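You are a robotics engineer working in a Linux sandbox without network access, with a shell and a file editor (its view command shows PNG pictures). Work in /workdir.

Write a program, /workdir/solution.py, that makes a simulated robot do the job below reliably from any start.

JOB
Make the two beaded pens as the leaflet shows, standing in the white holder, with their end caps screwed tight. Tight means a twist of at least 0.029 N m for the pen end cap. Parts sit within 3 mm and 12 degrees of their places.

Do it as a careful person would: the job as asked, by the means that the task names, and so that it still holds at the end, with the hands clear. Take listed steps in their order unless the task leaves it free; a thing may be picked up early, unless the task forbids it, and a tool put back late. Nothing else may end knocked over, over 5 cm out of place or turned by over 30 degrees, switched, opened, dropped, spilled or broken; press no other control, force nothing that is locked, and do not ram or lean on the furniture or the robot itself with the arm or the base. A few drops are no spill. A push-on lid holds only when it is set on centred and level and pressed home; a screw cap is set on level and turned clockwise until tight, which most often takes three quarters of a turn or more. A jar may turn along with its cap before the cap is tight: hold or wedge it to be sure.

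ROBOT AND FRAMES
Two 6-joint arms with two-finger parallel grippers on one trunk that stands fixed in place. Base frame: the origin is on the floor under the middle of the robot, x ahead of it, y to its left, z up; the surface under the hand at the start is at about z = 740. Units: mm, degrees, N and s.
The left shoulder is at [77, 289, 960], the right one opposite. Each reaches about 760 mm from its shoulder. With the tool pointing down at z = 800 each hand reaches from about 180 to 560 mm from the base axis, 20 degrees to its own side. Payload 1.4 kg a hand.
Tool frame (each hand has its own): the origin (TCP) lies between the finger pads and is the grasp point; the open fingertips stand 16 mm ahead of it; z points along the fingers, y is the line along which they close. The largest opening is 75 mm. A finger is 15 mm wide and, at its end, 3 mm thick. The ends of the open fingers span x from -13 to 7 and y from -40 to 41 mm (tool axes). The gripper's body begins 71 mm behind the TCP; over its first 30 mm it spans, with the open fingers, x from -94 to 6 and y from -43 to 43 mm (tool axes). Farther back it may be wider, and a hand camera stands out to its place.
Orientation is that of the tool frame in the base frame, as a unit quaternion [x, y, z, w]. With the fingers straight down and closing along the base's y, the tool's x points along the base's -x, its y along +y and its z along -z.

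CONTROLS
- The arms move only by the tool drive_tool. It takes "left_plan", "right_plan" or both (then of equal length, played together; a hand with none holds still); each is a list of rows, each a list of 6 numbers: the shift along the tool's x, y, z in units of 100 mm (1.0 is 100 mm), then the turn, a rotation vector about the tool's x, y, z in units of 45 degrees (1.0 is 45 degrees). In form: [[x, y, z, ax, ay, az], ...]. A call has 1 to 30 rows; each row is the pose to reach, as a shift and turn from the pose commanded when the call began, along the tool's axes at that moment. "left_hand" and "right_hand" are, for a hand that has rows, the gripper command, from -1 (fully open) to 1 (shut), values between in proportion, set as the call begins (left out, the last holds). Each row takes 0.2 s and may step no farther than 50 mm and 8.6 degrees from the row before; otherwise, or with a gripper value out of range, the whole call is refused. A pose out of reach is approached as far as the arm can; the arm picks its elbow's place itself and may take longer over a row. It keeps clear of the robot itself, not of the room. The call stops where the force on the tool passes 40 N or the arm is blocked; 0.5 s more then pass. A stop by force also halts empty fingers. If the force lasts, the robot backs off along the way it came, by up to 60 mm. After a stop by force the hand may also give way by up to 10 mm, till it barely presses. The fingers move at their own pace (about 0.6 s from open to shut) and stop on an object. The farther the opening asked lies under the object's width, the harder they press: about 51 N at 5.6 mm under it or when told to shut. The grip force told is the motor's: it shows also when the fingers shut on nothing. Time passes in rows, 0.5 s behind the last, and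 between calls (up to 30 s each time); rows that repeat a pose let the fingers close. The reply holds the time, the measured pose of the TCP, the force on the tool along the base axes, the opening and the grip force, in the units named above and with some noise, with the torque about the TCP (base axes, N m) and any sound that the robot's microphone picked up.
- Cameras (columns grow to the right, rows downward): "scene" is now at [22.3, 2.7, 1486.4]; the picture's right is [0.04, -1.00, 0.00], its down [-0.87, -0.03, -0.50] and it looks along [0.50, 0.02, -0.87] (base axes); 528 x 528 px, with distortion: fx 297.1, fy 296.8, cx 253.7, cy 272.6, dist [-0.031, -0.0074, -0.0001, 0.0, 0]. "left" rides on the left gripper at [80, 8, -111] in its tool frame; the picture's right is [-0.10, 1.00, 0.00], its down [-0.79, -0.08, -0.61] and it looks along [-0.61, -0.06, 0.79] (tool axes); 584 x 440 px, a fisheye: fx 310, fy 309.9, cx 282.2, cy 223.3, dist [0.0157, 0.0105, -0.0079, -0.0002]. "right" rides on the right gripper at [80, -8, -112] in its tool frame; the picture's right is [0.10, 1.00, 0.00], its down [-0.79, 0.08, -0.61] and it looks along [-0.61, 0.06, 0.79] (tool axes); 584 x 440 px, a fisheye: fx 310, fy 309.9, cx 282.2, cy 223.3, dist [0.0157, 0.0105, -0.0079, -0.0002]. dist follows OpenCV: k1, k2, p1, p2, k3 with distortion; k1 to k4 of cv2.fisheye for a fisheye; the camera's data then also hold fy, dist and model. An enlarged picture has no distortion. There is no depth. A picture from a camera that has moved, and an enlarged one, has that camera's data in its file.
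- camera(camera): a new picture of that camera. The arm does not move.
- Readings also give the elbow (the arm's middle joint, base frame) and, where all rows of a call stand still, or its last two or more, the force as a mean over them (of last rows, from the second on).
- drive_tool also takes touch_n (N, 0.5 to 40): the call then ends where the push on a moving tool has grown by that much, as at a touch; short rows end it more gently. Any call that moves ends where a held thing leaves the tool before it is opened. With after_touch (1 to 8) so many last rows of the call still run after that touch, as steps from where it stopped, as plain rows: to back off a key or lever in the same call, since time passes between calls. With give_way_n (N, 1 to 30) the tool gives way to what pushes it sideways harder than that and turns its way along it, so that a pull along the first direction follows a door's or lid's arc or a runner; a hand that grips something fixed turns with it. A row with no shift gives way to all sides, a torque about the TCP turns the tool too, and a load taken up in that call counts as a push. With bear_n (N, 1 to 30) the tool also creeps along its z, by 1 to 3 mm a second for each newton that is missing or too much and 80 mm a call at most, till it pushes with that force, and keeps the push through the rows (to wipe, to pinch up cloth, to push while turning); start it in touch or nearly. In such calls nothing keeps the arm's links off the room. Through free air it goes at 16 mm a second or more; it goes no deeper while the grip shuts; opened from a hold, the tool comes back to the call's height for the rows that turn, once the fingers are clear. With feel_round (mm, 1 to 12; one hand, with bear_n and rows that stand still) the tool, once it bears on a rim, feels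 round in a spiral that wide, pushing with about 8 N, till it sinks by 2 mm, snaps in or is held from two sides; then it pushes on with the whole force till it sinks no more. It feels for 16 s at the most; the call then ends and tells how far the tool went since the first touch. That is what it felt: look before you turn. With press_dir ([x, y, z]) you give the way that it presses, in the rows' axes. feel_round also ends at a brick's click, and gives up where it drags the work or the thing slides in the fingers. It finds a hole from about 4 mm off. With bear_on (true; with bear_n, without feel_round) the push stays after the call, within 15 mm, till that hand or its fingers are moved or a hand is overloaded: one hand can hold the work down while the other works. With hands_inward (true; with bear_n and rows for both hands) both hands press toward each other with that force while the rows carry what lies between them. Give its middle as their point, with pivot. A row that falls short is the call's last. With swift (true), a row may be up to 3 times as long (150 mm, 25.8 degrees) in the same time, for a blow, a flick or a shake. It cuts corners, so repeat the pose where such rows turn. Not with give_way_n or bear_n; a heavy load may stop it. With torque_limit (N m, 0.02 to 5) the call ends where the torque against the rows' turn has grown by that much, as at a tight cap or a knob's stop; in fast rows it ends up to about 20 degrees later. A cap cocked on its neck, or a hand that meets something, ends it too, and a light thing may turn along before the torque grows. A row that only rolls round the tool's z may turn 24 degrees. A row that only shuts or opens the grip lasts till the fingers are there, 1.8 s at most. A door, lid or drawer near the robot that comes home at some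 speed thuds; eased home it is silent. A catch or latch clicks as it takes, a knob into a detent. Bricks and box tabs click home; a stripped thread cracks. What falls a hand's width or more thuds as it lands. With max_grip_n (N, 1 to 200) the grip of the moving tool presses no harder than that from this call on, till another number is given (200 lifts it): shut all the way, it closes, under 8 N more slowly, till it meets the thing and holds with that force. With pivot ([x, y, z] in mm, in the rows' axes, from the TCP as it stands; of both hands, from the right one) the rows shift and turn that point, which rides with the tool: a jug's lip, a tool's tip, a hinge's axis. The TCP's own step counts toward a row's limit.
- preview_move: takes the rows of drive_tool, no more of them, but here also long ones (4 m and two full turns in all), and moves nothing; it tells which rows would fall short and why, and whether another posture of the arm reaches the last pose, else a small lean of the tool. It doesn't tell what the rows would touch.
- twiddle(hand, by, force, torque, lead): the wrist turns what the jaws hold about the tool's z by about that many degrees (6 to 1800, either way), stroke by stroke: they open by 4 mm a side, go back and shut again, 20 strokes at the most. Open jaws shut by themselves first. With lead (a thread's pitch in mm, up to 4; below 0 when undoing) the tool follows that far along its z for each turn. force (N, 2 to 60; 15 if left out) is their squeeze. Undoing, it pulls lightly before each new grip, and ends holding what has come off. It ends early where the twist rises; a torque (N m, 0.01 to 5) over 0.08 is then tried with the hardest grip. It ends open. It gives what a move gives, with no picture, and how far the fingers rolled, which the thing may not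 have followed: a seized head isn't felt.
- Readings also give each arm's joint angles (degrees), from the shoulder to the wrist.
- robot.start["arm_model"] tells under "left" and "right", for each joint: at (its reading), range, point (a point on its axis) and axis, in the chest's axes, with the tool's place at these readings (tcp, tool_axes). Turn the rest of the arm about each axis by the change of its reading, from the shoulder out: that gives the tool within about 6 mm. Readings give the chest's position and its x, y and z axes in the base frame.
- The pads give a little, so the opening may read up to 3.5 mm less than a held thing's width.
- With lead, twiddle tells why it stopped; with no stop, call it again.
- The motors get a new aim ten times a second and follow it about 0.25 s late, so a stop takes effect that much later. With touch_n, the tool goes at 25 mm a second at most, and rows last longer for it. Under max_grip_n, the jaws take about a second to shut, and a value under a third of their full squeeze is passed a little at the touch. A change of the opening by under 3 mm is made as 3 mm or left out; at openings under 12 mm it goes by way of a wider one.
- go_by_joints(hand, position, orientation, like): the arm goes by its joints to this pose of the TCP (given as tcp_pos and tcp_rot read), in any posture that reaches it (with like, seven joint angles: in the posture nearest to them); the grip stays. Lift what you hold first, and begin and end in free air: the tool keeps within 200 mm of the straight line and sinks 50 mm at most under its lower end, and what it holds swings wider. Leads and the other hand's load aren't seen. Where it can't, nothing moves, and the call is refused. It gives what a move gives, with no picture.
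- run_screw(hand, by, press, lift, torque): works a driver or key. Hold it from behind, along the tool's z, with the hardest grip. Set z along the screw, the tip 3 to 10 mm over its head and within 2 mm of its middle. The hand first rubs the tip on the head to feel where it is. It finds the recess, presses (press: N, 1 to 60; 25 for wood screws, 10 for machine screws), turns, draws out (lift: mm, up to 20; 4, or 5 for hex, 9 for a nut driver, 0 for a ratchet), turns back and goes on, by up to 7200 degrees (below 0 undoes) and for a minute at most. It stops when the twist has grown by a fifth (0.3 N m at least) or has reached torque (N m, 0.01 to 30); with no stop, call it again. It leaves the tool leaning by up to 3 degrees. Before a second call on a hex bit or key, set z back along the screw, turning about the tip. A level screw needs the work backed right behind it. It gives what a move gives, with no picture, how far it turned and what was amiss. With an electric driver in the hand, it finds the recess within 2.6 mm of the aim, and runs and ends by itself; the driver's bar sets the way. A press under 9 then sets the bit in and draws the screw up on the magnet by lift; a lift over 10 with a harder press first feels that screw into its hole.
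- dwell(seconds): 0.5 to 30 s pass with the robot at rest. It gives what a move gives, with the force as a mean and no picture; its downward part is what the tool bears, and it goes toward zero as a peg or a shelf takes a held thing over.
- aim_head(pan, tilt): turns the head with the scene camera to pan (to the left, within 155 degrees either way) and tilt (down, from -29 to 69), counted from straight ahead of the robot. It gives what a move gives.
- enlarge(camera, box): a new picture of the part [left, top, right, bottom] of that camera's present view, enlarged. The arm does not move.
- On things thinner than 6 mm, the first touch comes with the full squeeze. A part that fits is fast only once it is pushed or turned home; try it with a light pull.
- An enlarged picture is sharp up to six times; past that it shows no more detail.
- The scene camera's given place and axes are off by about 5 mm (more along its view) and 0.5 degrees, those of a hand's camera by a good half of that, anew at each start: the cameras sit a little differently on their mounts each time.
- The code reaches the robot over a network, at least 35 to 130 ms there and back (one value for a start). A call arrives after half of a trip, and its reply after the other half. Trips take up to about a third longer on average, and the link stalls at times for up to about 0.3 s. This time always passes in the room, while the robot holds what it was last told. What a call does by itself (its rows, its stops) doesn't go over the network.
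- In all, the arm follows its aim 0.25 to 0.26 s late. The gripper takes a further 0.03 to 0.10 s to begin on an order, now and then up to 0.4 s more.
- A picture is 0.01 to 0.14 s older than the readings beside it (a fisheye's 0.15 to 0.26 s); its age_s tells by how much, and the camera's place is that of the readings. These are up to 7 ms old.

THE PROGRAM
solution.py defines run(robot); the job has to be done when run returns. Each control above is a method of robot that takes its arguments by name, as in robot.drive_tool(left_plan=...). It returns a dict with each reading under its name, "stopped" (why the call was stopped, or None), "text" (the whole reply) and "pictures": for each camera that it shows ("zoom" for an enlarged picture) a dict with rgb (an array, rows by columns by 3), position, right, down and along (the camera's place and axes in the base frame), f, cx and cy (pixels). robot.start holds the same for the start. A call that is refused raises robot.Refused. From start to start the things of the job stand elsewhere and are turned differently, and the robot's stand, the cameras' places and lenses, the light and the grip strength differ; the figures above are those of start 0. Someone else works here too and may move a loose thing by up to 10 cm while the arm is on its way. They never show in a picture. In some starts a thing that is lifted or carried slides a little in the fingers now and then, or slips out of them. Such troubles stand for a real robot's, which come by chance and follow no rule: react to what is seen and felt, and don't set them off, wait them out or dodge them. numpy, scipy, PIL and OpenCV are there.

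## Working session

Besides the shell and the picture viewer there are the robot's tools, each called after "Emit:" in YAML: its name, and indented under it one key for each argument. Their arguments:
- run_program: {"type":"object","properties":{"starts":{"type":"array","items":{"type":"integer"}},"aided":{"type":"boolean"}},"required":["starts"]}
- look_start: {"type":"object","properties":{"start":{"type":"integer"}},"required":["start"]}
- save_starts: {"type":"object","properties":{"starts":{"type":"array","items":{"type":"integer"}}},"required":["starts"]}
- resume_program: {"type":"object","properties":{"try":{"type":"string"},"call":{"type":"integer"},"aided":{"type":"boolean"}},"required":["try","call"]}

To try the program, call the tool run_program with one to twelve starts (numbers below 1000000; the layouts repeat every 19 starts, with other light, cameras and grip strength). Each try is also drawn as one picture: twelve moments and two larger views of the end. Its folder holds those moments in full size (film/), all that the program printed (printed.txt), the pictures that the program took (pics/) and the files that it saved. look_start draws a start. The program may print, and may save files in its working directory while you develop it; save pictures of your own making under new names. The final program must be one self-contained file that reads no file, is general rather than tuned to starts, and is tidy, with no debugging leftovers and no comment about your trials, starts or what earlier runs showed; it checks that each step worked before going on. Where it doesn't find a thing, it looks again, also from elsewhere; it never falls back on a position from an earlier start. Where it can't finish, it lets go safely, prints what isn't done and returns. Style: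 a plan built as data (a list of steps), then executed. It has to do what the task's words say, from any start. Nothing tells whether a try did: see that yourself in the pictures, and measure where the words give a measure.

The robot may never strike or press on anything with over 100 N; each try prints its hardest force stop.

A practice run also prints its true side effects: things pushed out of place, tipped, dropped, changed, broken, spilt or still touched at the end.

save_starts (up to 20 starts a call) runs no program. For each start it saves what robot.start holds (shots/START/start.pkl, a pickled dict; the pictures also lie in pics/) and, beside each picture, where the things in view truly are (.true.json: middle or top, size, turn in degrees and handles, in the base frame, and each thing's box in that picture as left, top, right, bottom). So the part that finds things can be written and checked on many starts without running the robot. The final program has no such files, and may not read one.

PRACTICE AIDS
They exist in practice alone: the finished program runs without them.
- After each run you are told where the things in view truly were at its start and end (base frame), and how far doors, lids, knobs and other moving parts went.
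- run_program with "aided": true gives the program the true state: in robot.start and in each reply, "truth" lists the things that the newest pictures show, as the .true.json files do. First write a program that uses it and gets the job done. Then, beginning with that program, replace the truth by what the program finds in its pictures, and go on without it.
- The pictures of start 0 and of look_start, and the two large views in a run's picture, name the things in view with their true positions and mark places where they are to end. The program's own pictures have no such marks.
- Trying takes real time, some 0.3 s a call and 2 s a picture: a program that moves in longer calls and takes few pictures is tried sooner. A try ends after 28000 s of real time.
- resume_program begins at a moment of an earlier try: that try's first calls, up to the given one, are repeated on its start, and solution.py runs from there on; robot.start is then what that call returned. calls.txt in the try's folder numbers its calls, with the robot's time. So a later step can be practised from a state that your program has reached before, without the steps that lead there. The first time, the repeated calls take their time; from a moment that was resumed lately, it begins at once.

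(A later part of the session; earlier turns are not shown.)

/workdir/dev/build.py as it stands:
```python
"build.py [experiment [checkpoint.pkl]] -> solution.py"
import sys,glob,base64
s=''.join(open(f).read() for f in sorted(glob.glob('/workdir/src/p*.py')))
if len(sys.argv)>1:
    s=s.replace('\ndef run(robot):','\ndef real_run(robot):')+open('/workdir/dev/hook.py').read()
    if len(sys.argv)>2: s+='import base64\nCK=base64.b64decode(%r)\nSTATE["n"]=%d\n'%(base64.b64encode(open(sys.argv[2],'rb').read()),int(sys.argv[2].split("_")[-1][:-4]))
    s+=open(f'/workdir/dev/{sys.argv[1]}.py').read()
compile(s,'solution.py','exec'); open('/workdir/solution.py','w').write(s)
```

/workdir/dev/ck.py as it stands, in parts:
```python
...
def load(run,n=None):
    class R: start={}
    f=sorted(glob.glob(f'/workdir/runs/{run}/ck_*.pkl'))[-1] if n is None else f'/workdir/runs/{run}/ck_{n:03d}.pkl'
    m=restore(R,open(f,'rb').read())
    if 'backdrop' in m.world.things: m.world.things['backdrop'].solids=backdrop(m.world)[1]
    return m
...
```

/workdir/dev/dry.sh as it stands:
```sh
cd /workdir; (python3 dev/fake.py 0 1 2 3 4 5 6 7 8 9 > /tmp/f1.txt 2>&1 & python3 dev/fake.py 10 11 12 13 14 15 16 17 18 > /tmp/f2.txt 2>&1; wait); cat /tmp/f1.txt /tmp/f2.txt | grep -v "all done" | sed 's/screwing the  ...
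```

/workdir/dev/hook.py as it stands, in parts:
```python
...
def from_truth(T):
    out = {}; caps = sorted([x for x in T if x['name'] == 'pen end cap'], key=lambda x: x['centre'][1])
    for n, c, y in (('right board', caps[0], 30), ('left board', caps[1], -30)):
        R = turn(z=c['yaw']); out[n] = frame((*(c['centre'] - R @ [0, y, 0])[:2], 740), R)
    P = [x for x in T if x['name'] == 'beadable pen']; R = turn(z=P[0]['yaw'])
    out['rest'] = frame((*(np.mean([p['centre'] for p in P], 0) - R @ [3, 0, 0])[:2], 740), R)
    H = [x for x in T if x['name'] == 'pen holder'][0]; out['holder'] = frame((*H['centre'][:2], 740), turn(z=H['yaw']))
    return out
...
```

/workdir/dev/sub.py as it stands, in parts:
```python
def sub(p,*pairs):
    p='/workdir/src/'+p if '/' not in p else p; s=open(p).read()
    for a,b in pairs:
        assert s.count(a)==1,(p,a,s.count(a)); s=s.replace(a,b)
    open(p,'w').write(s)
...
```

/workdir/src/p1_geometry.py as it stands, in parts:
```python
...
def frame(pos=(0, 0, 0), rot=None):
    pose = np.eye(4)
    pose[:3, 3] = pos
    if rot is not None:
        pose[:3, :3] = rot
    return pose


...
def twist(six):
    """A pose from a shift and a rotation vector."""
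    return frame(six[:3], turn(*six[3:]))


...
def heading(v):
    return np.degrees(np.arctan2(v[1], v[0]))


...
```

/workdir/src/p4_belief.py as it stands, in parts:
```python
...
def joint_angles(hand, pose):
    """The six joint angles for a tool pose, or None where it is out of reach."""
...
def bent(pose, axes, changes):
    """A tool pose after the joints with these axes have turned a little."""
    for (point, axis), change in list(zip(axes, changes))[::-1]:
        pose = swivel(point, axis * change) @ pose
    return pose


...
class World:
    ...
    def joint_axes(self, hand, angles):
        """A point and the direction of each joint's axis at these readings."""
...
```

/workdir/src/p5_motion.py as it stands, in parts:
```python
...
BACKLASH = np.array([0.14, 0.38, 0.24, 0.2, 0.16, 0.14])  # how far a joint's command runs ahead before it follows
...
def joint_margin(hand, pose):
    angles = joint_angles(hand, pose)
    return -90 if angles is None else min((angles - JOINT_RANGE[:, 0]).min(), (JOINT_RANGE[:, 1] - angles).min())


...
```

```bash
cd /workdir; cat src/p7_search.py src/p8_skills.py src/p9_plan.py
```

```text
# ---------------------------------------------------------------- searching the table

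WORK_AREA = ((180, 780), (-480, 540))
CELL = 3.0
FURNITURE = ["left board", "right board", "rest", "holder"]


def from_above(view, camera_pose, image, height):
    """An image of the view as it lies on a level plane, in cells over the work area."""
    xs, ys = np.meshgrid(*(np.arange(*ends, CELL) for ends in WORK_AREA), indexing="ij")
    px = view.pixels(carry(inverse(camera_pose), np.stack([xs, ys, np.full_like(xs, height)], axis=2)))
    return sample(image, px) * view.shows(px, 0)


def marks(world, name):
    """Points in a piece of furniture's axes, each with a paint and how much it speaks for or against it."""
    top, *others = world.bodies([other for other in world.things if name in world.lineage(other)], name)
    x, y, z = top.points.max(0)
    rim = [(a, b) for a in np.linspace(-1, 1, 5) for b in np.linspace(-1, 1, 5) if max(abs(a), abs(b)) == 1]
    points = [((a * (x + 7 * side), b * (y + 7 * side), z), top.paint, -side / len(rim))
              for a, b in rim for side in (-1, 1)]
    spots = {(*solid.middle.round(), solid.paint) for solid in others if solid.paint not in (None, "metal")}
    for *middle, paint in spots:
        share = 1 / sum(other[3] == paint for other in spots) / len({other[3] for other in spots})
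        points += [(middle, paint, share)] + [(middle + turn(z=yaw)[0] * 20, paint, -share / 8)
                                              for yaw in range(0, 360, 45)]
    return points


def sweep(view, camera_pose, points, count=3):
    """The poses on the table at which such marks suit the view best."""
    @functools.cache
    def plane(paint, height):
        return from_above(view, camera_pose, np.minimum(view.likeness(paint), 1.3), TABLE + height)

    yaws = np.arange(0, 360, 4)
    scores = np.array([sum(weight * np.roll(plane(paint, round(point[2])),
                                            -np.rint(rot[:2] @ point / CELL).astype(int), (0, 1))
                           for point, paint, weight in points) for rot in (turn(z=yaw) for yaw in yaws)])
    best, poses = scores.max(0), []
    for _ in range(count):
        i, j = np.unravel_index(best.argmax(), best.shape)
        poses.append(frame((WORK_AREA[0][0] + i * CELL, WORK_AREA[1][0] + j * CELL, TABLE),
                           turn(z=yaws[scores[:, i, j].argmax()])))
        best[max(i - 20, 0):i + 20, max(j - 20, 0):j + 20] = -np.inf
    return poses


def backdrop(world):
    """A wall just behind the work, which stands for the leaflets and whatever else is there."""
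    along = world.point("left board") - world.point("right board")
    pose = frame(TABLE * UP, turn(z=heading(along) - 90))
    far = max(carry(inverse(pose) @ world.pose(name), world.solids(name)[0].points)[:, 0].max() for name in FURNITURE)
    return pose, [block((far + 45, far + 300), (-1200, 1200), (0, 265))]


# ---------------------------------------------------------------- skills

class Maker(Rig):
    """The steps of the job."""

    def __init__(self, robot):
        super().__init__(robot)
        self.holes = {}  # for each pen, the mouth of its hole in the holder's axes
        self.put = None  # the orientation in which the thing in hand is to be brought
        for name in FURNITURE:
            self.world.furnish(name, frame())

    def look(self, camera, names, points=None, margin=10.0):
        """Take a picture and fit these things in it. Tells for each whether it was found."""
        view = self.picture(camera, points, margin)
        return [self.world.fit(view, name, whole=name in FURNITURE) for name in names]

    def see(self, camera, names, points=None, margin=10.0):
        """Look, where the last of the things has to be found; if it isn't, look again more widely."""
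        if not self.look(camera, names, points, margin)[-1]:
            self.world.loosen(names[-1], (2, 2, 2 * (names[-1] not in FURNITURE), 0, 0, 1))
            if not self.look(camera, names, points, margin + 10)[-1]:
                raise Trouble("the %s is not where it was" % names[-1])

    def park(self, hand):
        if np.linalg.norm(self.world.point(hand) - parked(hand)[:3, 3]) > 30:
            self.travel(hand, parked(hand))

    def find(self, name, view):
        """Search a view of the table for a piece of furniture and check it in a closer one."""
        world, before = self.world, self.world.pose(name)
        for pose in sweep(view, world.pose("scene camera"), marks(world, name)):
            if name == "holder" and pose[:3, 0] @ before[:3, 0] < 0:
                pose = pose @ frame(rot=turn(z=180))
            world.put(name, None, pose, (12, 12, 0.02, 0.02, 0.02, 4))
            if world.fit(self.picture("scene", [world.point(name, 20 * UP)], 120), name, 0.55, whole=True):
                world.loosen(name, (4, 4, 0, 0, 0, 1))
                return True
        world.put(name, None, before, ON_TABLE)
        return False

    def find_furniture(self):
        world, missing = self.world, FURNITURE
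        for hand in SHOULDERS:
            self.park(hand)
        for pan, tilt in ((0, 58), (25, 50), (-25, 50)):
            self.robot.aim_head(pan=pan, tilt=tilt)
            self.picture("scene")
            view = self.picture("scene", [(*corner, TABLE) for corner in itertools.product(*WORK_AREA)], 0)
            missing = [name for name in missing if not self.find(name, view)]
            if not missing:
                pose, solids = backdrop(world)
                world.put("backdrop", None, pose, np.zeros(6), solids)
                return
        raise Trouble("the %s is not to be found" % missing[0])

    def survey(self, hand, *names):
        """Look at furniture from near by, which also shows how the arm's readings are off."""
        world = self.world
        self.park(OTHER[hand])
        for name in names:
            self.travel(hand, vantage(world, hand, [world.point(name, 20 * UP)], 250, 60, subject=list(world.things)))
            self.see(hand, [hand, name])

    def hole(self, name):
        """The mouth of the hole for this pen, in the holder's axes: the pink pen stands to the left."""
        if not self.holes:
            holes = [np.array([x, 0, HOLDER_TOP]) for x in HOLES]
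            self.holes = dict(zip(PENS_AT_REST, sorted(holes, key=lambda hole: -self.world.point("holder", hole)[1])))
        return self.holes[name]

    def threaded(self, pen_name):
        return [name for name, thing in self.world.things.items() if thing.parent == pen_name]

    def along(self, name, *heights):
        return [self.world.point(name, height * UP) for height in heights]

    def close_in(self, hand, name, height, rot, margin):
        """Bring the open fingers round a thing at a height on its axis, checking by eye."""
        world = self.world
        self.move(hand, backed(tool_at(world.point(name, height * UP), rot), 5), step=12)
        for _ in range(5):
            self.see(hand, [name], self.along(name, height), margin)
            point, goal = world.point(hand, GRASP), world.point(name, height * UP)
            if (np.abs((goal - point) @ rot) < (1.3, 0.8, 1.6)).all():
                return
            self.creep(hand, point, goal, rot, (0.8, 0.5, 1.2))
        raise Trouble("the fingers don't come round the " + name)

    def seize(self, hand, name, width, force):
        """Shut the fingers on something of about this width."""
        if not max(0.6, width - 3) < self.grip(hand, 0, force) < width + 1:
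            self.grip(hand, width + 12)
            raise Trouble("the fingers missed the " + name)

    def upright(self, hand, name, foot):
        """The tool pose at which the held thing stands upright on a point."""
        held = inverse(self.world.pose(hand)) @ self.world.pose(name)
        rot = aligning(self.put @ held[:3, 2], UP) @ self.put
        return frame(foot - rot @ held[:3, 3], rot)

    # ------------------------------------------------------------ pens

    def take_pen(self, name):
        world = self.world
        hand, hold, take, self.put = pen_grasp(world, name, world.point("holder", self.hole(name)))
        self.park(OTHER[hand])
        self.grip(hand, 22)
        self.travel(hand, backed(tool_at(world.point(name, hold * UP), take), 40))
        self.see(hand, [hand, "rest", name])
        self.close_in(hand, name, hold, take, 55)
        self.seize(hand, name, 2.1, 25)
        world.pinch(name, hand, hold)
        self.move(hand, shifted(world.pose(hand), 35 * UP), step=12)
        self.see(hand, [name], self.along(name, 40, 140))

    def stand_pen(self, name):
        world = self.world
        if world.things[name].parent not in SHOULDERS:
            self.take_pen(name)
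        hand = world.things[name].parent
        watcher, yaw = OTHER[hand], heading(self.put[:, 2])

        def span(*heights):
            return [world.point("holder", self.hole(name)) + z * UP for z in heights]

        self.travel(hand, self.upright(hand, name, span(20)[0]))
        self.travel(watcher, vantage(world, watcher, span(0, 40, 80), 260, 25, (yaw - 80, yaw + 80), subject=["holder"]))
        world.shake(name, 110, 1.5, 2)
        self.see(watcher, ["holder"])
        self.look(hand, [name])
        for height in (10, 5, 5, 5, 5, 5):
            self.see(watcher, ["holder", name], span(-10, 130))
            self.look(hand, [name], self.along(name, 40, 140))
            tip, top = np.array(self.along(name, 0, 100)) - span(0)[0]
            if np.linalg.norm((top - tip)[:2]) > 3.5 or tip[2] > 13:
                self.move(hand, self.upright(hand, name, span(height)[0]), step=4)
            elif np.linalg.norm(tip[:2]) > 1.2:
                self.creep(hand, world.point(name), span(height)[0], np.eye(3), (0.6, 0.6, 3))
            else:
                break
        if not self.creep(hand, world.point(name), span(-23)[0], np.eye(3), (2, 2, 3), step=6):
            raise Trouble("the %s does not go into its hole" % name)
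        self.grip(hand, 30)
        world.put(name, "holder", frame((*self.hole(name)[:2], HOLE_FLOOR)), (0.2, 0.2, 0.3, 0.8, 0.8, 0.01))
        self.move(hand, backed(world.pose(hand), 45))
        self.see(watcher, ["holder", name], span(-10, 130))

    # ------------------------------------------------------------ beads and caps

    def take_part(self, hand, name, pen_name):
        world, part = self.world, PARTS[name]
        self.park(OTHER[hand])
        take, self.put = part_grasp(world, hand, name, world.point(pen_name, ROD_TOP * UP))
        self.grip(hand, part.width + 12)
        self.travel(hand, shifted(backed(tool_at(world.point(name, part.hold * UP), take), 35), 10 * UP))
        self.see(hand, [hand, world.things[name].parent])
        self.close_in(hand, name, part.hold, take, 30)
        self.seize(hand, name, part.width, 15)
        self.look(hand, [name], self.along(name, part.hold), 20)
        world.pinch(name, hand, part.hold, part.faces)
        self.move(hand, shifted(world.pose(hand), 25 * UP), step=5)
        self.look(hand, [name], self.along(name, part.hold), 20)

    def line_up(self, hand, name, pen_name):
        """Bring a part over the rod's top, with the other hand's camera watching from the side."""
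        world, watcher = self.world, OTHER[hand]
        if world.things[name].parent != hand:
            self.take_part(hand, name, pen_name)

        def span(*heights):
            return self.along(pen_name, *(ROD_TOP + height for height in heights))

        yaw = heading(self.put[:, 2])
        self.travel(watcher, vantage(world, watcher, span(-40, -20, 0, 10), 225, 15, (yaw - 75, yaw + 75),
                                     (self.upright(hand, name, span(14)[0]), PARTS[name].width),
                                     [pen_name, *self.threaded(pen_name)]))
        world.loosen(pen_name, (0, 0, 0, 0.5, 0.5, 0))
        self.see(watcher, [pen_name], span(-110, 10))
        self.travel(hand, self.upright(hand, name, span(14)[0]))
        world.shake(name, PARTS[name].hold, 1.2, 1.5)
        self.see(watcher, [pen_name, name], span(-110, 30))
        self.look(hand, [pen_name, name], span(-110, 30))
        for _ in range(6):
            self.creep(hand, world.point(name), span(4.5)[0], np.eye(3), (0.4, 0.4, 2))
            for camera in (watcher, hand):
                self.look(camera, [pen_name, name], span(-20, 20))
            miss = span(4.5)[0] - world.point(name)
            if np.linalg.norm(miss[:2]) < 0.7 and abs(miss[2]) < 3:
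                return
        raise Trouble("the %s does not come over the rod" % name)

    def lower(self, hand, name, pen_name, height, within, tries=12):
        """Lower a part along the rod until its foot is at this height, and look. Tells where it is in the pen's axes."""
        world = self.world
        self.creep(hand, world.point(name), world.point(pen_name, height * UP), np.eye(3), within, 2.5, tries)
        self.look(OTHER[hand], [pen_name, name], self.along(pen_name, height - 25, height + 20))
        return carry(inverse(world.pose(pen_name)), world.point(name))

    def leave_on_pen(self, hand, name, pen_name, height):
        """Let go of a part that is round the rod, and see that it is at this height then."""
        world = self.world
        self.grip(hand, PARTS[name].width + 18)
        spin = heading((inverse(world.pose(pen_name)) @ world.pose(name))[:2, 0])
        world.put(name, pen_name, frame(height * UP, turn(z=spin)), (0.4, 0.4, 0.4, 2, 2, 15))
        self.move(hand, backed(world.pose(hand), 50))
        self.see(OTHER[hand], [pen_name, name], self.along(pen_name, 60, 160))

    def thread(self, hand, name, pen_name):
        self.line_up(hand, name, pen_name)
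        self.lower(hand, name, pen_name, ROD_TOP - 5, (0.8, 0.8, 1.5), 8)
        self.lower(hand, name, pen_name, ROD_TOP - 16, (1.5, 1.5, 2.5))
        self.leave_on_pen(hand, name, pen_name, BARREL_TOP + sum(PARTS[n].height for n in self.threaded(pen_name)))

    def set_cap(self, hand, name, pen_name):
        self.line_up(hand, name, pen_name)
        self.lower(hand, name, pen_name, CAP_SEAT - 0.7, (0.8, 0.8, 1), 7)
        self.leave_on_pen(hand, name, pen_name, CAP_SEAT)

    def tighten(self, name, pen_name):
        """One hand holds the barrel; the other turns the cap stroke by stroke until it resists."""
        world, hold = self.world, CAP_HOLD - CAP_SEAT
        holder, rot, tilt, first, last = screwing_postures(world, pen_name, name)
        hand = OTHER[holder]

        def miss():
            return world.point(name, hold * UP) - world.point(hand, GRASP)

        def swing(to, lead, **options):
            """Turn the hand about the cap, with its command shifted by lead. Tells if it got through."""
            start = to + wrap(heading(self.world.pose(hand)[:3, 2]) - to)
            poses = [shifted(world.reading_for(hand, tool_at(world.point(name, hold * UP), stance(yaw, tilt))), lead)
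                     for yaw in np.linspace(start, to, int(abs(to - start) / 5) + 2)[1:]]
            return self.play(hand, through([self.aim[hand], *poses], 45, 8) + poses[-1:] * 2, **options)

        self.park(hand)
        self.grip(holder, 26)
        self.travel(holder, backed(tool_at(world.point(pen_name, BARREL_HOLD * UP), rot), 45))
        self.see(holder, [holder, "holder", pen_name])
        self.close_in(holder, pen_name, BARREL_HOLD, rot, 40)
        self.seize(holder, pen_name, 12, 200)
        world.loosen(pen_name, (0, 0, 0, 1, 1, 0))
        self.grip(hand, STROKE_OPENING)
        self.travel(hand, backed(tool_at(world.point(name, (hold + 12) * UP), stance(first, tilt)), 22))
        self.see(hand, [hand, pen_name, name], self.along(pen_name, 60, 165))
        self.close_in(hand, name, hold, stance(first, tilt), 25)
        forth = back = self.aim[hand][:3, 3] - world.read_pose[hand][:3, 3]
        swing(last, forth)
        forth = forth + miss()
        turned, stops = 0, 0
        while stops < 3:
            if turned > 2600:
                raise Trouble("the %s does not come tight" % name)
            world.loosen(pen_name, (0, 0, 0, 0.5, 0.5, 0))
            swing(first, back)
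            back = back + 0.7 * miss()
            self.see(hand, [name], self.along(name, -25, 12))
            self.creep(hand, world.point(hand, GRASP), world.point(name, hold * UP), stance(first, tilt), (1.3, 0.9, 1.5), tries=5)
            self.seize(hand, name, 12, 200)
            through_it = swing(last, forth - 2 * UP, torque_limit=0.08 if turned < 1700 else 0.05)
            stops = 0 if through_it else stops + 1
            turned += max(10, wrap(first - heading(world.pose(hand)[:3, 2])))
            self.grip(hand, STROKE_OPENING)
        self.move(hand, shifted(world.pose(hand), 25 * UP))
        self.grip(holder, 26)
        self.move(holder, backed(world.pose(holder), 45))
        world.loosen(pen_name, (0, 0, 0, 1, 1, 0))
        self.see(hand, [pen_name, name], self.along(pen_name, 100, 165))

    def withdraw(self):
        for hand in SHOULDERS:
            self.park(hand)


# ---------------------------------------------------------------- the job

PLAN = [
    ("find_furniture",),
    ("survey", "right", "right board", "holder"),
    ("survey", "left", "left board", "holder", "rest"),
    ("stand_pen", "pink pen"),
    ("thread", "left", "white round", "pink pen"),
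    ("thread", "right", "beige faceted", "pink pen"),
    ("thread", "left", "yellow flower", "pink pen"),
    ("thread", "right", "pink round", "pink pen"),
    ("set_cap", "left", "left cap", "pink pen"),
    ("tighten", "left cap", "pink pen"),
    ("stand_pen", "teal pen"),
    ("thread", "right", "purple round", "teal pen"),
    ("thread", "right", "blue star", "teal pen"),
    ("thread", "left", "orange faceted", "teal pen"),
    ("thread", "left", "green round", "teal pen"),
    ("set_cap", "right", "right cap", "teal pen"),
    ("tighten", "right cap", "teal pen"),
    ("withdraw",),
]
```

```bash
cd /workdir; for f in hook x4 fake fake_extra ck ov moved sub; do echo "#### $f"; cat dev/$f.py; done; ls runs
```

```text
#### hook


# ================================================================ DEV ONLY
import pickle, time, traceback
np.set_printoptions(precision=2, suppress=True, linewidth=200)
LOGF = open('log.txt', 'w'); REC = []; LAST = []; STATE = dict(n=0, t=0)
def say(*a): print('%3d %6.1f' % (STATE['n'], STATE['t']), *a, file=LOGF, flush=True)
class Recorder:
    def __init__(s, robot): s.r = robot; s.start = robot.start; s.Refused = robot.Refused; s.keep('start', {}, robot.start)
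    def keep(s, name, kw, r):
        q = {k: v for k, v in r.items() if k != 'pictures'}
        q['pictures'] = {c: {a: b for a, b in p.items() if a != 'rgb'} for c, p in (r.get('pictures') or {}).items()}
        REC.append((name, kw, q)); STATE['t'] = r.get('time_s', STATE['t'])
    def __getattr__(s, name):
        def call(**kw):
            r = getattr(s.r, name)(**kw); STATE['n'] += 1; s.keep(name, kw, r); return r
        return call
_reg = register
def register(*a):
    r = _reg(*a); LAST[:] = r; return r
def overlay(W, v, names):
    im = (v.rgb * 255).astype(np.uint8).copy(); cam = v.camera + ' camera'; every = [*W.things, *SHOULDERS]
    for n in [m for m in every if any(k == m or (k in FURNITURE and k in W.lineage(m)) for k in names)]:
        pose = inverse(W.pose(cam)) @ W.pose(n); o = Outline(v, pose, W.solids(n), W.bodies([m for m in every if m != n], cam))
        for q in v.pixels(carry(pose, o.points)):
            cv2.circle(im, tuple(int(round(a * 16)) for a in q), 12, (255, 0, 0) if 'pink' not in n and 'orange' not in n else (0, 255, 0), -1, cv2.LINE_AA, 4)
    return im
def versus(W, name):
    T = REC[-1][2].get('truth') if REC else None
    if T and name in W.things and W.things[name].parent in SHOULDERS:
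        c = W.point(name, (PARTS[name].height / 2 if name in PARTS else 76) * UP); t = min(T, key=lambda t: np.linalg.norm(t['centre'] - c))
        say('      held', name, 'true-belief', (t['centre'] - c).round(1), 'tilt true', t['tilt'], 'belief %.0f' % np.degrees(np.arccos(W.pose(name)[2, 2])))
_fit = World.fit
def fit(W, v, name, *a, **k):
    ok = _fit(W, v, name, *a, **k); say('   fit', v.camera, name, 'OK' if ok else 'FAIL', '%.2f' % LAST[2], LAST[0])
    versus(W, name)
    v.names = getattr(v, 'names', []) + [name]
    if STATE.get('draw', True): cv2.imwrite('ov_%03d.jpg' % STATE['n'], overlay(W, v, v.names)[:, :, ::-1], [cv2.IMWRITE_JPEG_QUALITY, 88])
    return ok
World.fit = fit
_play = Rig.play
def play(s, hand, poses, **k):
    ok = _play(s, hand, poses, **k); r = s.reply; e = untwist(inverse(poses[-1]) @ s.world.read_pose[hand])
    say('play', hand, len(poses), {a: round(b, 2) if isinstance(b, float) else b for a, b in k.items()} or '', 'at', s.world.point(hand).round(1), 'err', s.world.read_pose[hand][:3, 3] - poses[-1][:3, 3], '%.1f' % np.linalg.norm(e[3:]),
        'F', r[hand + '_wrist_force'], 'w', r[hand + '_gripper_width'], r[hand + '_grip_force'], r['stopped'] or '', ' | '.join(l for l in r['text'].split('\n') if l and not any(l.startswith(x) for x in ('left_', 'right_', 'left j', 'right j', 'time_s', 'chest', 'head', 'truth')))[:260])
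    return ok
Rig.play = play
def _traced(name):
    f = getattr(Maker, name)
    def g(s, *a, **k):
        say('==', name, *[x for x in a if isinstance(x, str)]); r = f(s, *a, **k); return r
    setattr(Maker, name, g)
for _n in list(vars(Maker)):
    if callable(getattr(Maker, _n)) and _n not in ('close_in', 'look', 'see', 'along', 'hole', 'upright', 'threaded', '__init__'): _traced(_n)
_lower=Maker.lower
def lower(s,*a,**k):
    r=_lower(s,*a,**k); say('LOWERED',r); return r
Maker.lower=lower
def from_truth(T):
    out = {}; caps = sorted([x for x in T if x['name'] == 'pen end cap'], key=lambda x: x['centre'][1])
    for n, c, y in (('right board', caps[0], 30), ('left board', caps[1], -30)):
        R = turn(z=c['yaw']); out[n] = frame((*(c['centre'] - R @ [0, y, 0])[:2], 740), R)
    P = [x for x in T if x['name'] == 'beadable pen']; R = turn(z=P[0]['yaw'])
    out['rest'] = frame((*(np.mean([p['centre'] for p in P], 0) - R @ [3, 0, 0])[:2], 740), R)
    H = [x for x in T if x['name'] == 'pen holder'][0]; out['holder'] = frame((*H['centre'][:2], 740), turn(z=H['yaw']))
    return out
def checkpoint(m, tag):
    pickle.dump({k: v for k, v in vars(m).items() if k not in ('robot', 'reply', 'lenses')} | {'lenses': {h: {a: b for a, b in vars(v).items() if a not in ('rgb', 'hsv', 'maps')} for h, v in m.lenses.items()}} | {'world': {k: v for k, v in vars(m.world).items() if k != 'things'}, 'things': {n: (t.parent, t.seat) for n, t in m.world.things.items()}}, open('ck_%03d.pkl' % STATE['n'], 'wb')); say('CHECKPOINT', tag)
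def restore(robot, data):
    m = Maker.__new__(Maker); d = pickle.loads(data); W = World.__new__(World); vars(W).update(d.pop('world'))
    S = dict({n: p.solids for n, p in PARTS.items()}, **{'left board': BOARD, 'right board': BOARD, 'rest': REST, 'holder': HOLDER, 'pink pen': pen('pink'), 'teal pen': pen('teal')})
    W.things = {n: Thing(p, s, S.get(n, [])) for n, (p, s) in d.pop('things').items()}
    for h, v in list(d['lenses'].items()): d['lenses'][h] = View.__new__(View); vars(d['lenses'][h]).update(v)
    vars(m).update(d); m.world, m.robot, m.reply = W, robot, robot.start; return m
def run(robot):
    try: main(Recorder(robot))
    except Exception: say(traceback.format_exc()); print(traceback.format_exc()[-600:])
    pickle.dump(REC, open('rec.pkl', 'wb'))
def tell(tag):
    T=[r for r in REC if r[2].get('truth')][-1][2]['truth']
    say('TRUTH',tag,*['%s %s yaw %s tilt %s z %s |'%(t['name'][-6:],t['centre'][:2],t['yaw'],t['tilt'],t['foot_top_z'][0]) for t in T if t['name'] in('pen end cap','beadable pen','pen holder') and (t['centre'][2]>800 or t['name']=='pen holder')])
def resync(m):
    m.world.take_readings(m.robot.start if 'left_tcp_pos' in m.robot.start else m.robot.dwell(seconds=0.5))
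    if not hasattr(m,'slack'): m.slack={h:np.zeros(6) for h in SHOULDERS}
    if not hasattr(m,'aim'): m.aim=dict(m.world.read_pose)
#### x4
def main(robot):
    m=Maker(robot); W=m.world
    try:
        for skill,*a in PLAN:
            getattr(m,skill)(*a); checkpoint(m,' '.join([skill,*a]))
        print('all done')
    except Trouble as e:
        say('TROUBLE',e); print(STATE['n'],skill,a,e); checkpoint(m,'trouble')
        if hasattr(robot.r,'dwell'):
            for c in ('left','right'): m.picture(c)
            m.picture('scene',[(x,y,750) for x in (300,650) for y in (-300,380)],0)
#### fake
"kinematic dry run of solution.py (dev build): fake.py layouts..."
import sys,os,pickle,json,time
os.makedirs('/tmp/fake',exist_ok=True); os.chdir('/tmp/fake')
exec(compile(open('/workdir/solution.py').read(),'solution.py','exec'),globals())
class Fake:
    class Refused(Exception): pass
    def __init__(s,st):
        s.start=pickle.load(open(f'/workdir/shots/{st}/start.pkl','rb')); s.start['truth']=json.load(open(f'/workdir/shots/{st}/pics/000_scene.true.json'))['things']
        s.r={k:v for k,v in s.start.items() if k not in('pictures','truth','arm_model')}; s.r['text']=''; s.worst=99; s.calls=0
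    def drive_tool(s,**k):
        r=s.r=dict(s.r); s.calls+=1
        for h in SHOULDERS:
            if h+'_plan' in k:
                p0=frame(r[h+'_tcp_pos'],Rotation.from_quat(r[h+'_tcp_rot']).as_matrix()); rows=np.array(k[h+'_plan'])*np.repeat([100,45],3)
                d=np.diff(np.r_[np.zeros((1,6)),rows],axis=0); assert np.linalg.norm(d[:,:3],axis=1).max()<50 and len(rows)<=30
                a=np.linalg.norm(d[:,3:],axis=1).max()
                if a>8.6: s.big=max(getattr(s,'big',0),a)
                for row in rows: p=p0@twist(row); s.worst=min(s.worst,joint_margin(h,p))
                r[h+'_tcp_pos']=p[:3,3]; r[h+'_tcp_rot']=Rotation.from_matrix(p[:3,:3]).as_quat(); r[h+'_joint angles']=np.insert(joint_angles(h,p),2,0); r['time_s']+=.2*len(rows)+.6
                if h+'_hand' in k: r[h+'_gripper_width']=(1-k[h+'_hand'])*37.5 or s.width(h)
        return r
    def width(s,h):
        return STATE['w']-.5
_sz=Maker.seize
def sz(s,h,n,w,f): STATE['w']=w; return _sz(s,h,n,w,f)
Maker.seize=sz
Maker.look=lambda s,c,names,*a,**k:(STATE.__setitem__('pics',STATE.get('pics',0)+1),[True]*len(names))[1]
_in=Maker.__init__
def init(s,r): _in(s,r); STATE['m']=s
Maker.__init__=init
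if os.path.exists('/workdir/dev/fake_extra.py'): exec(open('/workdir/dev/fake_extra.py').read())
_ch=cheapest
def cheapest(o,f,what=None):
    r=_ch(o,f,what)
    if what: COST.append((what,r[0])); say('   cheapest',what,'%.1f'%r[0])
    return r
for st in map(int,sys.argv[1:] or range(19)):
    COST=[]; LOGF=open(f'log{st}.txt','w'); STATE.update(n=0,t=0,pics=0); f=Fake(st); t=time.time(); run(f)
    print(st,'margin %.0f'%f.worst,'calls',f.calls,'pics',STATE['pics'],'sim %.0f'%f.r['time_s'],'cpu %.0f'%(time.time()-t),getattr(f,'big',''),[(w,round(c)) for w,c in COST if c>20])
#### fake_extra
def _ff(s):
    for n,p in from_truth(s.robot.start['truth']).items(): s.world.put(n,None,p,ON_TABLE)
    for h in SHOULDERS: s.park(h)
    p,so=backdrop(s.world); s.world.put('backdrop',None,p,np.zeros(6),so)
Maker.find_furniture=_ff
_dt=Fake.drive_tool
def dt(s,**k):
    r=_dt(s,**k); r['stopped']=None
    if 'torque_limit' in k:
        s.st=getattr(s,'st',0)+1
        if s.st%4!=1: r['stopped']='torque'
    return r
Fake.drive_tool=dt
checkpoint=lambda *a:None
_pl=Rig.play
def pl(s,h,poses,**k):
    m=[joint_margin(h,p) for p in poses]; i=int(np.argmin(m))
    if m[i]<-1:
        st=[f.name for f in traceback.extract_stack() if f.name in vars(Maker) or f.name in vars(Rig)]
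        a=joint_angles(h,poses[i]); print('   LIMIT',h,'%.0f'%m[i],'%d/%d'%(i,len(m)),st,None if a is None else a.round(0))
    return _pl(s,h,poses,**k)
Rig.play=pl
#### ck
"offline: load(run,n) -> Maker restored from a checkpoint"
import os,sys,glob,json
os.makedirs('/tmp/fake',exist_ok=True); os.chdir('/tmp/fake')
for f in sorted(glob.glob('/workdir/src/p*.py')): exec(compile(open(f).read().replace('\ndef run(robot):','\ndef real_run(robot):'),f,'exec'),globals())
exec(open('/workdir/dev/hook.py').read()); STATE['draw']=False
_o=open('/workdir/dev/off.py').read(); exec(_o[_o.index('def loadpic'):_o.index('def overlay')]); exec(_o[_o.index('def sheet'):_o.index('_reg=')])
def load(run,n=None):
    class R: start={}
    f=sorted(glob.glob(f'/workdir/runs/{run}/ck_*.pkl'))[-1] if n is None else f'/workdir/runs/{run}/ck_{n:03d}.pkl'
    m=restore(R,open(f,'rb').read())
    if 'backdrop' in m.world.things: m.world.things['backdrop'].solids=backdrop(m.world)[1]
    return m
def pic(run,n,cam):
    return View(cam,loadpic(sorted(glob.glob(f'/workdir/runs/{run}/pics/*.png'))[n] if n<0 else glob.glob(f'/workdir/runs/{run}/pics/{n:03d}_*.png')[0]))
def wire(W,v,names,im=None):
    im=(v.rgb**.5*255).astype(np.uint8).copy() if im is None else im; cam=v.camera+' camera'
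    for n in names:
        pose=inverse(W.pose(cam))@W.pose(n)
        for s in W.solids(n):
            rim,_=s.rim(inverse(pose)[:3,3],1.5)
            for q in v.pixels(carry(pose,rim)):
                if np.abs(q).max()<3000: cv2.circle(im,tuple(int(round(a*16)) for a in q),12,(255,0,0),-1,cv2.LINE_AA,4)
    return im
#### ov
"ov.py RUN[_start] a-b,c cols width -> /tmp/m0.png from overlays"
import sys,glob
sys.path.insert(0,'/workdir/dev')
from mont import mont
r,_,st=sys.argv[1].partition('_')
run=glob.glob('/workdir/runs/%03d_start%s'%(int(r),st or '*'))[0]; fs=[]
for a in sys.argv[2].split(','):
    lo,hi=(a.split('-')+[a])[:2]
    for n in range(int(lo),int(hi)+1): fs+=glob.glob(run+'/ov_%03d.jpg'%n) or sorted(glob.glob(run+'/pics/%03d_*.png'%n))
mont(fs,int(sys.argv[3]) if len(sys.argv)>3 else 4,w=int(sys.argv[4]) if len(sys.argv)>4 else 440)
#### moved
"moved.py RUN: furniture moves seen in the truth, stops and troubles"
import pickle,glob,sys,numpy as np,re
for run in sorted(glob.glob('/workdir/runs/%03d_*'%int(sys.argv[1]))):
    R=pickle.load(open(run+'/rec.pkl','rb')); last={}; out=[]
    for n,(a,k,r) in enumerate(R):
        for t in r.get('truth') or []:
            if t['name'] in('pen holder','pen rest','pin board','pen leaflet','capsule leaflet'):
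                key=t['name']+('' if t['name']!='pin board' else ' L' if t['centre'][1]>50 else ' R'); c=np.array(t['centre'][:2]+[t['yaw']])
                if key in last and np.abs(c-last[key]).max()>2.5: out.append('%d %s %s'%(n,key,c-last[key])); last[key]=c
                last.setdefault(key,c)
        if r.get('stopped') and 'torque' not in r['stopped']: out.append('%d %s'%(n,r['stopped'][11:70]))
        for l in r.get('text','').split('\n'):
            if re.search('sound|heard|thud|click|crack',l): out.append('%d %s'%(n,l[:60]))
    print(run.split('/')[-1],len(R),out[:14])
#### sub
def sub(p,*pairs):
    p='/workdir/src/'+p if '/' not in p else p; s=open(p).read()
    for a,b in pairs:
        assert s.count(a)==1,(p,a,s.count(a)); s=s.replace(a,b)
    open(p,'w').write(s)
def between(p,a,b,new):
    p='/workdir/src/'+p; s=open(p).read(); i=s.index(a); j=s.index(b,i+1) if b else len(s); open(p,'w').write(s[:i]+new+s[j:])
002_start1
003_start2
004_start2
005_start18
005_start2
005_start21
006_start2
007_start2
008_start2
009_start2
010_start2
011_start2
012_start2
013_start2
014_start2
015_start2
016_start2
017_start2
018_start0
018_start1
018_start2
018_start3
018_start4
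018_start5
018_start6
018_start7
018_start8
018_start9
019_start40
019_start42
019_start43
019_start44
019_start46
019_start47
019_start51
019_start56
020_start2
```

```bash
cd /workdir; python3 - <<'E'
exec(open('dev/sub.py').read())
sub('/workdir/dev/fake.py',
("p0=frame(r[h+'_tcp_pos'],Rotation.from_quat(r[h+'_tcp_rot']).as_matrix());","p0=s.cmd.setdefault(h,frame(r[h+'_tcp_pos'],Rotation.from_quat(r[h+'_tcp_rot']).as_matrix()));"),
("s.calls=0\n","s.calls=0; s.cmd={}; s.q={}; s.b=BACKLASH*np.random.default_rng(st).uniform(.4,1.6,6)\n"),
("for row in rows: p=p0@twist(row); s.worst=min(s.worst,joint_margin(h,p))\n",
"""for row in rows:
                    p=p0@twist(row); s.worst=min(s.worst,joint_margin(h,p)); qc=joint_angles(h,p)
                    if qc is not None: s.q[h]=np.clip(s.q.get(h,qc),qc-s.b,qc+s.b)
                s.cmd[h]=p; p=bent(p,STATE['m'].world.joint_axes(h,qc),s.q[h]-qc)
"""))
sub('/workdir/dev/fake_extra.py',("if s.st%4!=1: r['stopped']='torque'","if s.st%4!=1: r['stopped']='torque'; s.cmd={}"))
E
python3 dev/build.py x4; time bash dev/dry.sh
```

```text
0 margin 2 calls 350 pics 177 sim 678 cpu 33  []
1 margin 2 calls 367 pics 177 sim 698 cpu 28  []
2 margin 6 calls 358 pics 181 sim 677 cpu 38  []
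3 margin 6 calls 361 pics 183 sim 693 cpu 30  []
4 margin 8 calls 371 pics 185 sim 701 cpu 32  [('screw teal pen', 33)]
5 margin 1 calls 367 pics 185 sim 690 cpu 35  [('screw teal pen', 42)]
232 thread ['right', 'blue star', 'teal pen'] no free way for the right arm
6 margin 2 calls 232 pics 125 sim 464 cpu 31  []
7 margin 3 calls 370 pics 183 sim 694 cpu 29  [('screw teal pen', 56)]
8 margin 2 calls 366 pics 183 sim 703 cpu 32  []
9 margin 5 calls 359 pics 183 sim 692 cpu 31  [('the blue star', 26)]
10 margin 13 calls 366 pics 185 sim 692 cpu 31  [('screw teal pen', 39)]
11 margin 1 calls 356 pics 179 sim 670 cpu 31  []
12 margin 7 calls 363 pics 185 sim 696 cpu 34  []
   LIMIT left -3 2/30 ['stand_pen', 'travel', 'move', 'drive'] [ 56.  68.  27.  77. 120. -36.]
13 margin -3 calls 370 pics 185 sim 696 cpu 33  [('screw teal pen', 33)]
14 margin 4 calls 366 pics 183 sim 691 cpu 32  []
15 margin 3 calls 367 pics 185 sim 712 cpu 34  []
16 margin 11 calls 362 pics 179 sim 703 cpu 30  []
17 margin 8 calls 357 pics 181 sim 686 cpu 30  []
18 margin 0 calls 368 pics 185 sim 705 cpu 32  [('screw teal pen', 22)]
real	5m21.281s
user	9m27.071s
sys	0m0.874s
```

View /workdir/runs/019_start43/film.png

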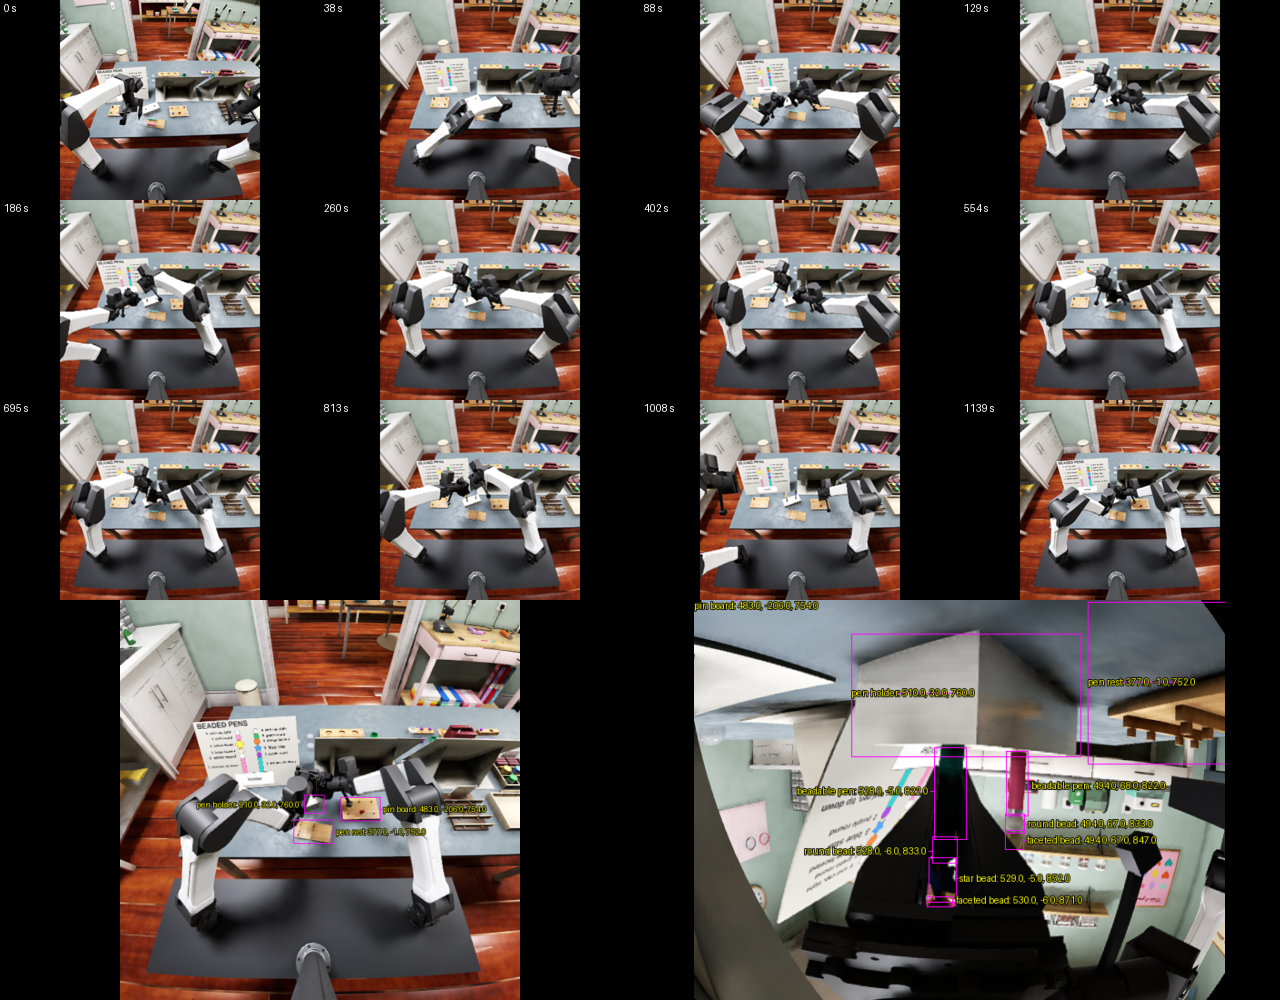

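```bash
cd /workdir; tail -22 /tmp/fake/log6.txt | cut -c1-200; cat > /tmp/a.py <<'E'
exec(open('/workdir/dev/ck.py').read())
T=json.load(open('/workdir/shots/6/pics/000_scene.true.json'))['things']
for n,p in from_truth(T).items(): print(n,p[:3,3],heading(p[:3,0]))
for st in range(19):
    T=json.load(open(f'/workdir/shots/{st}/pics/000_scene.true.json'))['things']
    print(st,*['%s (%.0f %.0f %.0f)'%(n[:5],*p[:2,3],heading(p[:3,0])) for n,p in from_truth(T).items()])
E
python3 /tmp/a.py; tail -30 runs/019_start47/log.txt | cut -c1-220
```

```text
221  440.4 play right 3  at [540.4 -13.2 900.3] err [0.1  0.66 2.72] 0.3 F [-0.4, -0.4, -0.9] w 14.5 0.0  
221  440.4 LOWERED [  0.24  -0.04 137.04]
221  440.4 == leave_on_pen right purple round teal pen
222  441.4 play right 2 {'max_grip_n': 200, 'right_hand': 0.12} at [540.4 -13.2 900.3] err [0.1  0.66 2.72] 0.3 F [-0.4, -0.4, -0.9] w 33.0 0.0  
223  442.8 play right 4  at [519.  -26.  940.4] err [ 1.34  0.44 -2.37] 0.1 F [-0.4, -0.4, -0.9] w 33.0 0.0  
223  442.8 == thread right blue star teal pen
223  442.8 == line_up right blue star teal pen
223  442.8 == take_part right blue star teal pen
223  442.8 == park left
224  447.2 play left 19  at [ 358.1  340.3 1067.4] err [ 1.   -1.5  -2.66] 0.5 F [-0.7, 0.8, 0.3] w 30.0 0.1  
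224  447.2    cheapest the blue star 9.1
225  448.2 play right 2 {'max_grip_n': 200, 'right_hand': 0.47} at [519.  -26.  940.4] err [ 1.34  0.44 -2.37] 0.1 F [-0.4, -0.4, -0.9] w 20.0 0.0  
226  450.6 play right 9  at [383.1 -60.3 821.5] err [ 0.48 -1.2  -2.11] 0.5 F [-0.4, -0.4, -0.9] w 20.0 0.0  
227  452.8 play right 8  at [393.2 -50.5 788.4] err [-0.56 -1.43  0.82] 0.2 F [-0.4, -0.4, -0.9] w 20.0 0.0  
228  454.0 play right 3  at [394.4 -48.7 786.3] err [-0.46 -1.55  0.82] 0.2 F [-0.4, -0.4, -0.9] w 20.0 0.0  
229  455.2 play right 3  at [395.4 -47.6 783.7] err [-0.45 -1.54  0.83] 0.2 F [-0.4, -0.4, -0.9] w 20.0 0.0  
229  455.2 == seize right blue star
230  457.2 play right 7 {'max_grip_n': 15, 'right_hand': 1.0} at [395.4 -47.6 783.7] err [-0.45 -1.54  0.83] 0.2 F [-0.4, -0.4, -0.9] w 7.5 0.0  
231  460.0 play right 11  at [394.  -48.6 805.6] err [-1.34 -0.98 -3.06] 0.3 F [-0.4, -0.4, -0.9] w 7.5 0.0  
231  460.0    cheapest a look 2.5
232  463.6 play left 15  at [470.8  29.3 950.6] err [0.58 2.88 0.95] 0.6 F [-0.7, 0.8, 0.3] w 30.0 0.1  
232  463.6 TROUBLE no free way for the right arm
right board [ 377.93 -103.71  740.  ] -138.0
left board [621.63 184.73 740.  ] -144.0
rest [335.6  52.5 740. ] -150.0
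holder [517.  18. 740.] 133.0
0 right (383 -196 -79) left  (471 265 -68) rest (374 38 -94) holde (479 38 88)
1 right (380 -154 -69) left  (440 307 -87) rest (357 72 -96) holde (485 76 -110)
2 right (429 -168 -120) left  (509 300 -69) rest (365 133 -83) holde (488 78 78)
3 right (378 -198 -80) left  (408 272 -77) rest (369 61 -99) holde (518 49 -111)
4 right (558 -273 -84) left  (492 188 -95) rest (384 -38 -86) holde (544 -31 109)
5 right (483 -206 -89) left  (504 322 -91) rest (378 -2 -101) holde (509 40 113)
6 right (378 -104 -138) left  (622 185 -144) rest (336 52 -150) holde (517 18 133)
7 right (498 -165 -112) left  (552 315 -68) rest (404 45 -73) holde (564 39 -75)
8 right (488 -231 -89) left  (458 238 -100) rest (406 20 -79) holde (551 -87 -8)
9 right (478 -200 -106) left  (412 267 -79) rest (346 45 -77) holde (505 85 -8)
10 right (484 -213 -97) left  (508 302 -76) rest (397 16 -76) holde (553 49 -84)
11 right (413 -167 -106) left  (448 322 -93) rest (300 47 -76) holde (447 63 -81)
12 right (371 -160 -83) left  (410 291 -73) rest (335 35 -89) holde (496 100 -79)
13 right (527 -253 -97) left  (500 240 -105) rest (418 -12 -92) holde (554 18 -56)
14 right (502 -139 -103) left  (438 310 -98) rest (345 55 -103) holde (501 84 45)
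15 right (427 -165 -58) left  (499 367 -112) rest (348 95 -81) holde (505 110 -56)
16 right (335 -146 -80) left  (376 286 -122) rest (313 43 -59) holde (473 72 -73)
17 right (426 -162 -110) left  (419 280 -65) rest (350 56 -106) holde (520 76 100)
18 right (483 -157 -86) left  (515 318 -69) rest (399 104 -89) holde (547 96 -102)
155  202.4 play right 3  at [458.5  92.  916.2] err [-0.09  0.02 -0.54] 0.1 F [-0.5, 0.1, 0.1] w 14.6 13.0  
156  203.6 play right 3  at [459.3  93.3 915.3] err [0.71 1.32 0.56] 0.2 F [0.8, 0.3, 1.3] w 14.6 12.8  
157  204.8 play right 3  at [457.9  91.2 909.8] err [-0.06  0.34 -3.14] 0.4 F [1.0, 1.4, 0.1] w 14.6 12.6  
158  204.8    fit left pink pen OK 1.00 [-0.32  0.13 -0.74 -0.01 -0.01 -0.  ]
158  204.8    fit left beige faceted OK 1.00 [-0.19  0.42  0.54 -0.02 -0.1  -0.07]
159  206.4 play right 3  at [459.5  92.6 908.7] err [1.24 1.07 0.16] 0.2 F [0.6, 0.0, 1.1] w 14.6 12.4  
160  207.6 play right 3  at [457.8  91.8 900.7] err [ 0.39  0.91 -2.94] 0.5 F [1.1, 0.8, 1.1] w 14.6 12.9  
161  208.8 play right 3  at [458.8  92.  898.9] err [ 0.81  1.21 -2.16] 0.2 F [1.1, 1.6, -0.7] w 14.6 12.5  
162  208.8    fit left pink pen OK 1.00 [ 0.09  0.28  0.01  0.   -0.01  0.01]
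162  208.8    fit left beige faceted OK 1.00 [ 0.09 -0.33  0.09 -0.09 -0.17 -0.  ]
162  208.8 == leave_on_pen right beige faceted pink pen
163  210.4 play right 2 {'max_grip_n': 200, 'right_hand': 0.14} at [458.1  91.5 898.7] err [ 0.31  0.81 -2.46] 0.4 F [-0.2, -0.6, -0.7] w 32.6 0.1  
164  211.8 play right 4  at [442.6  73.7 939.3] err [ 2.84  0.48 -2.55] 0.2 F [3.3, 3.1, 1.2] w 32.6 0.0  
165  211.8    fit left pink pen OK 0.88 [ 1.   -1.08  1.12 -0.21 -0.09 -0.02]
165  211.8    fit left beige faceted OK 0.97 [-0.41 -0.09  0.58 -0.33 -0.18  0.39]
165  211.8 CHECKPOINT thread right beige faceted pink pen
165  211.8 == thread left yellow flower pink pen
165  211.8 == line_up left yellow flower pink pen
165  211.8 == take_part left yellow flower pink pen
165  211.8 == park right
166  216.5 play right 18  at [ 358.1 -341.2 1068.3] err [ 1.27  1.04 -2.41] 0.4 F [-0.5, -1.0, -0.2] w 32.6 0.0  
167  217.8 play left 2 {'max_grip_n': 200, 'left_hand': 0.47} at [388.  138.5 949.3] err [-0.75  0.76 -0.45] 0.4 F [0.0, -0.4, -0.3] w 19.6 0.0  
168  221.3 play left 14  at [380.4 233.6 822.7] err [-0.2  -1.62  0.66] 0.6 F [-0.1, -0.1, 0.1] w 19.6 0.0  
169  221.3    fit left left OK 0.70 [ 0.75  0.08 -0.45  0.07 -0.   -0.01]
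169  221.3    fit left left board OK 0.71 [ 1.64  0.36 -1.15 -0.02 -0.21  0.61]
170  223.9 play left 8  at [386.6 220.2 790.9] err [2.62 0.8  2.32] 0.5 F [0.0, 1.0, 1.4] w 19.6 0.1  
171  223.9    fit left yellow flower FAIL 0.24 [-0.47 -0.96 -0.99 -0.1  -0.   -0.22]
172  223.9    fit left yellow flower FAIL 0.23 [-0.41 -0.93 -1.04 -0.01 -0.02 -0.13]
172  223.9 TROUBLE the yellow flower is not where it was
172  223.9 CHECKPOINT trouble
```

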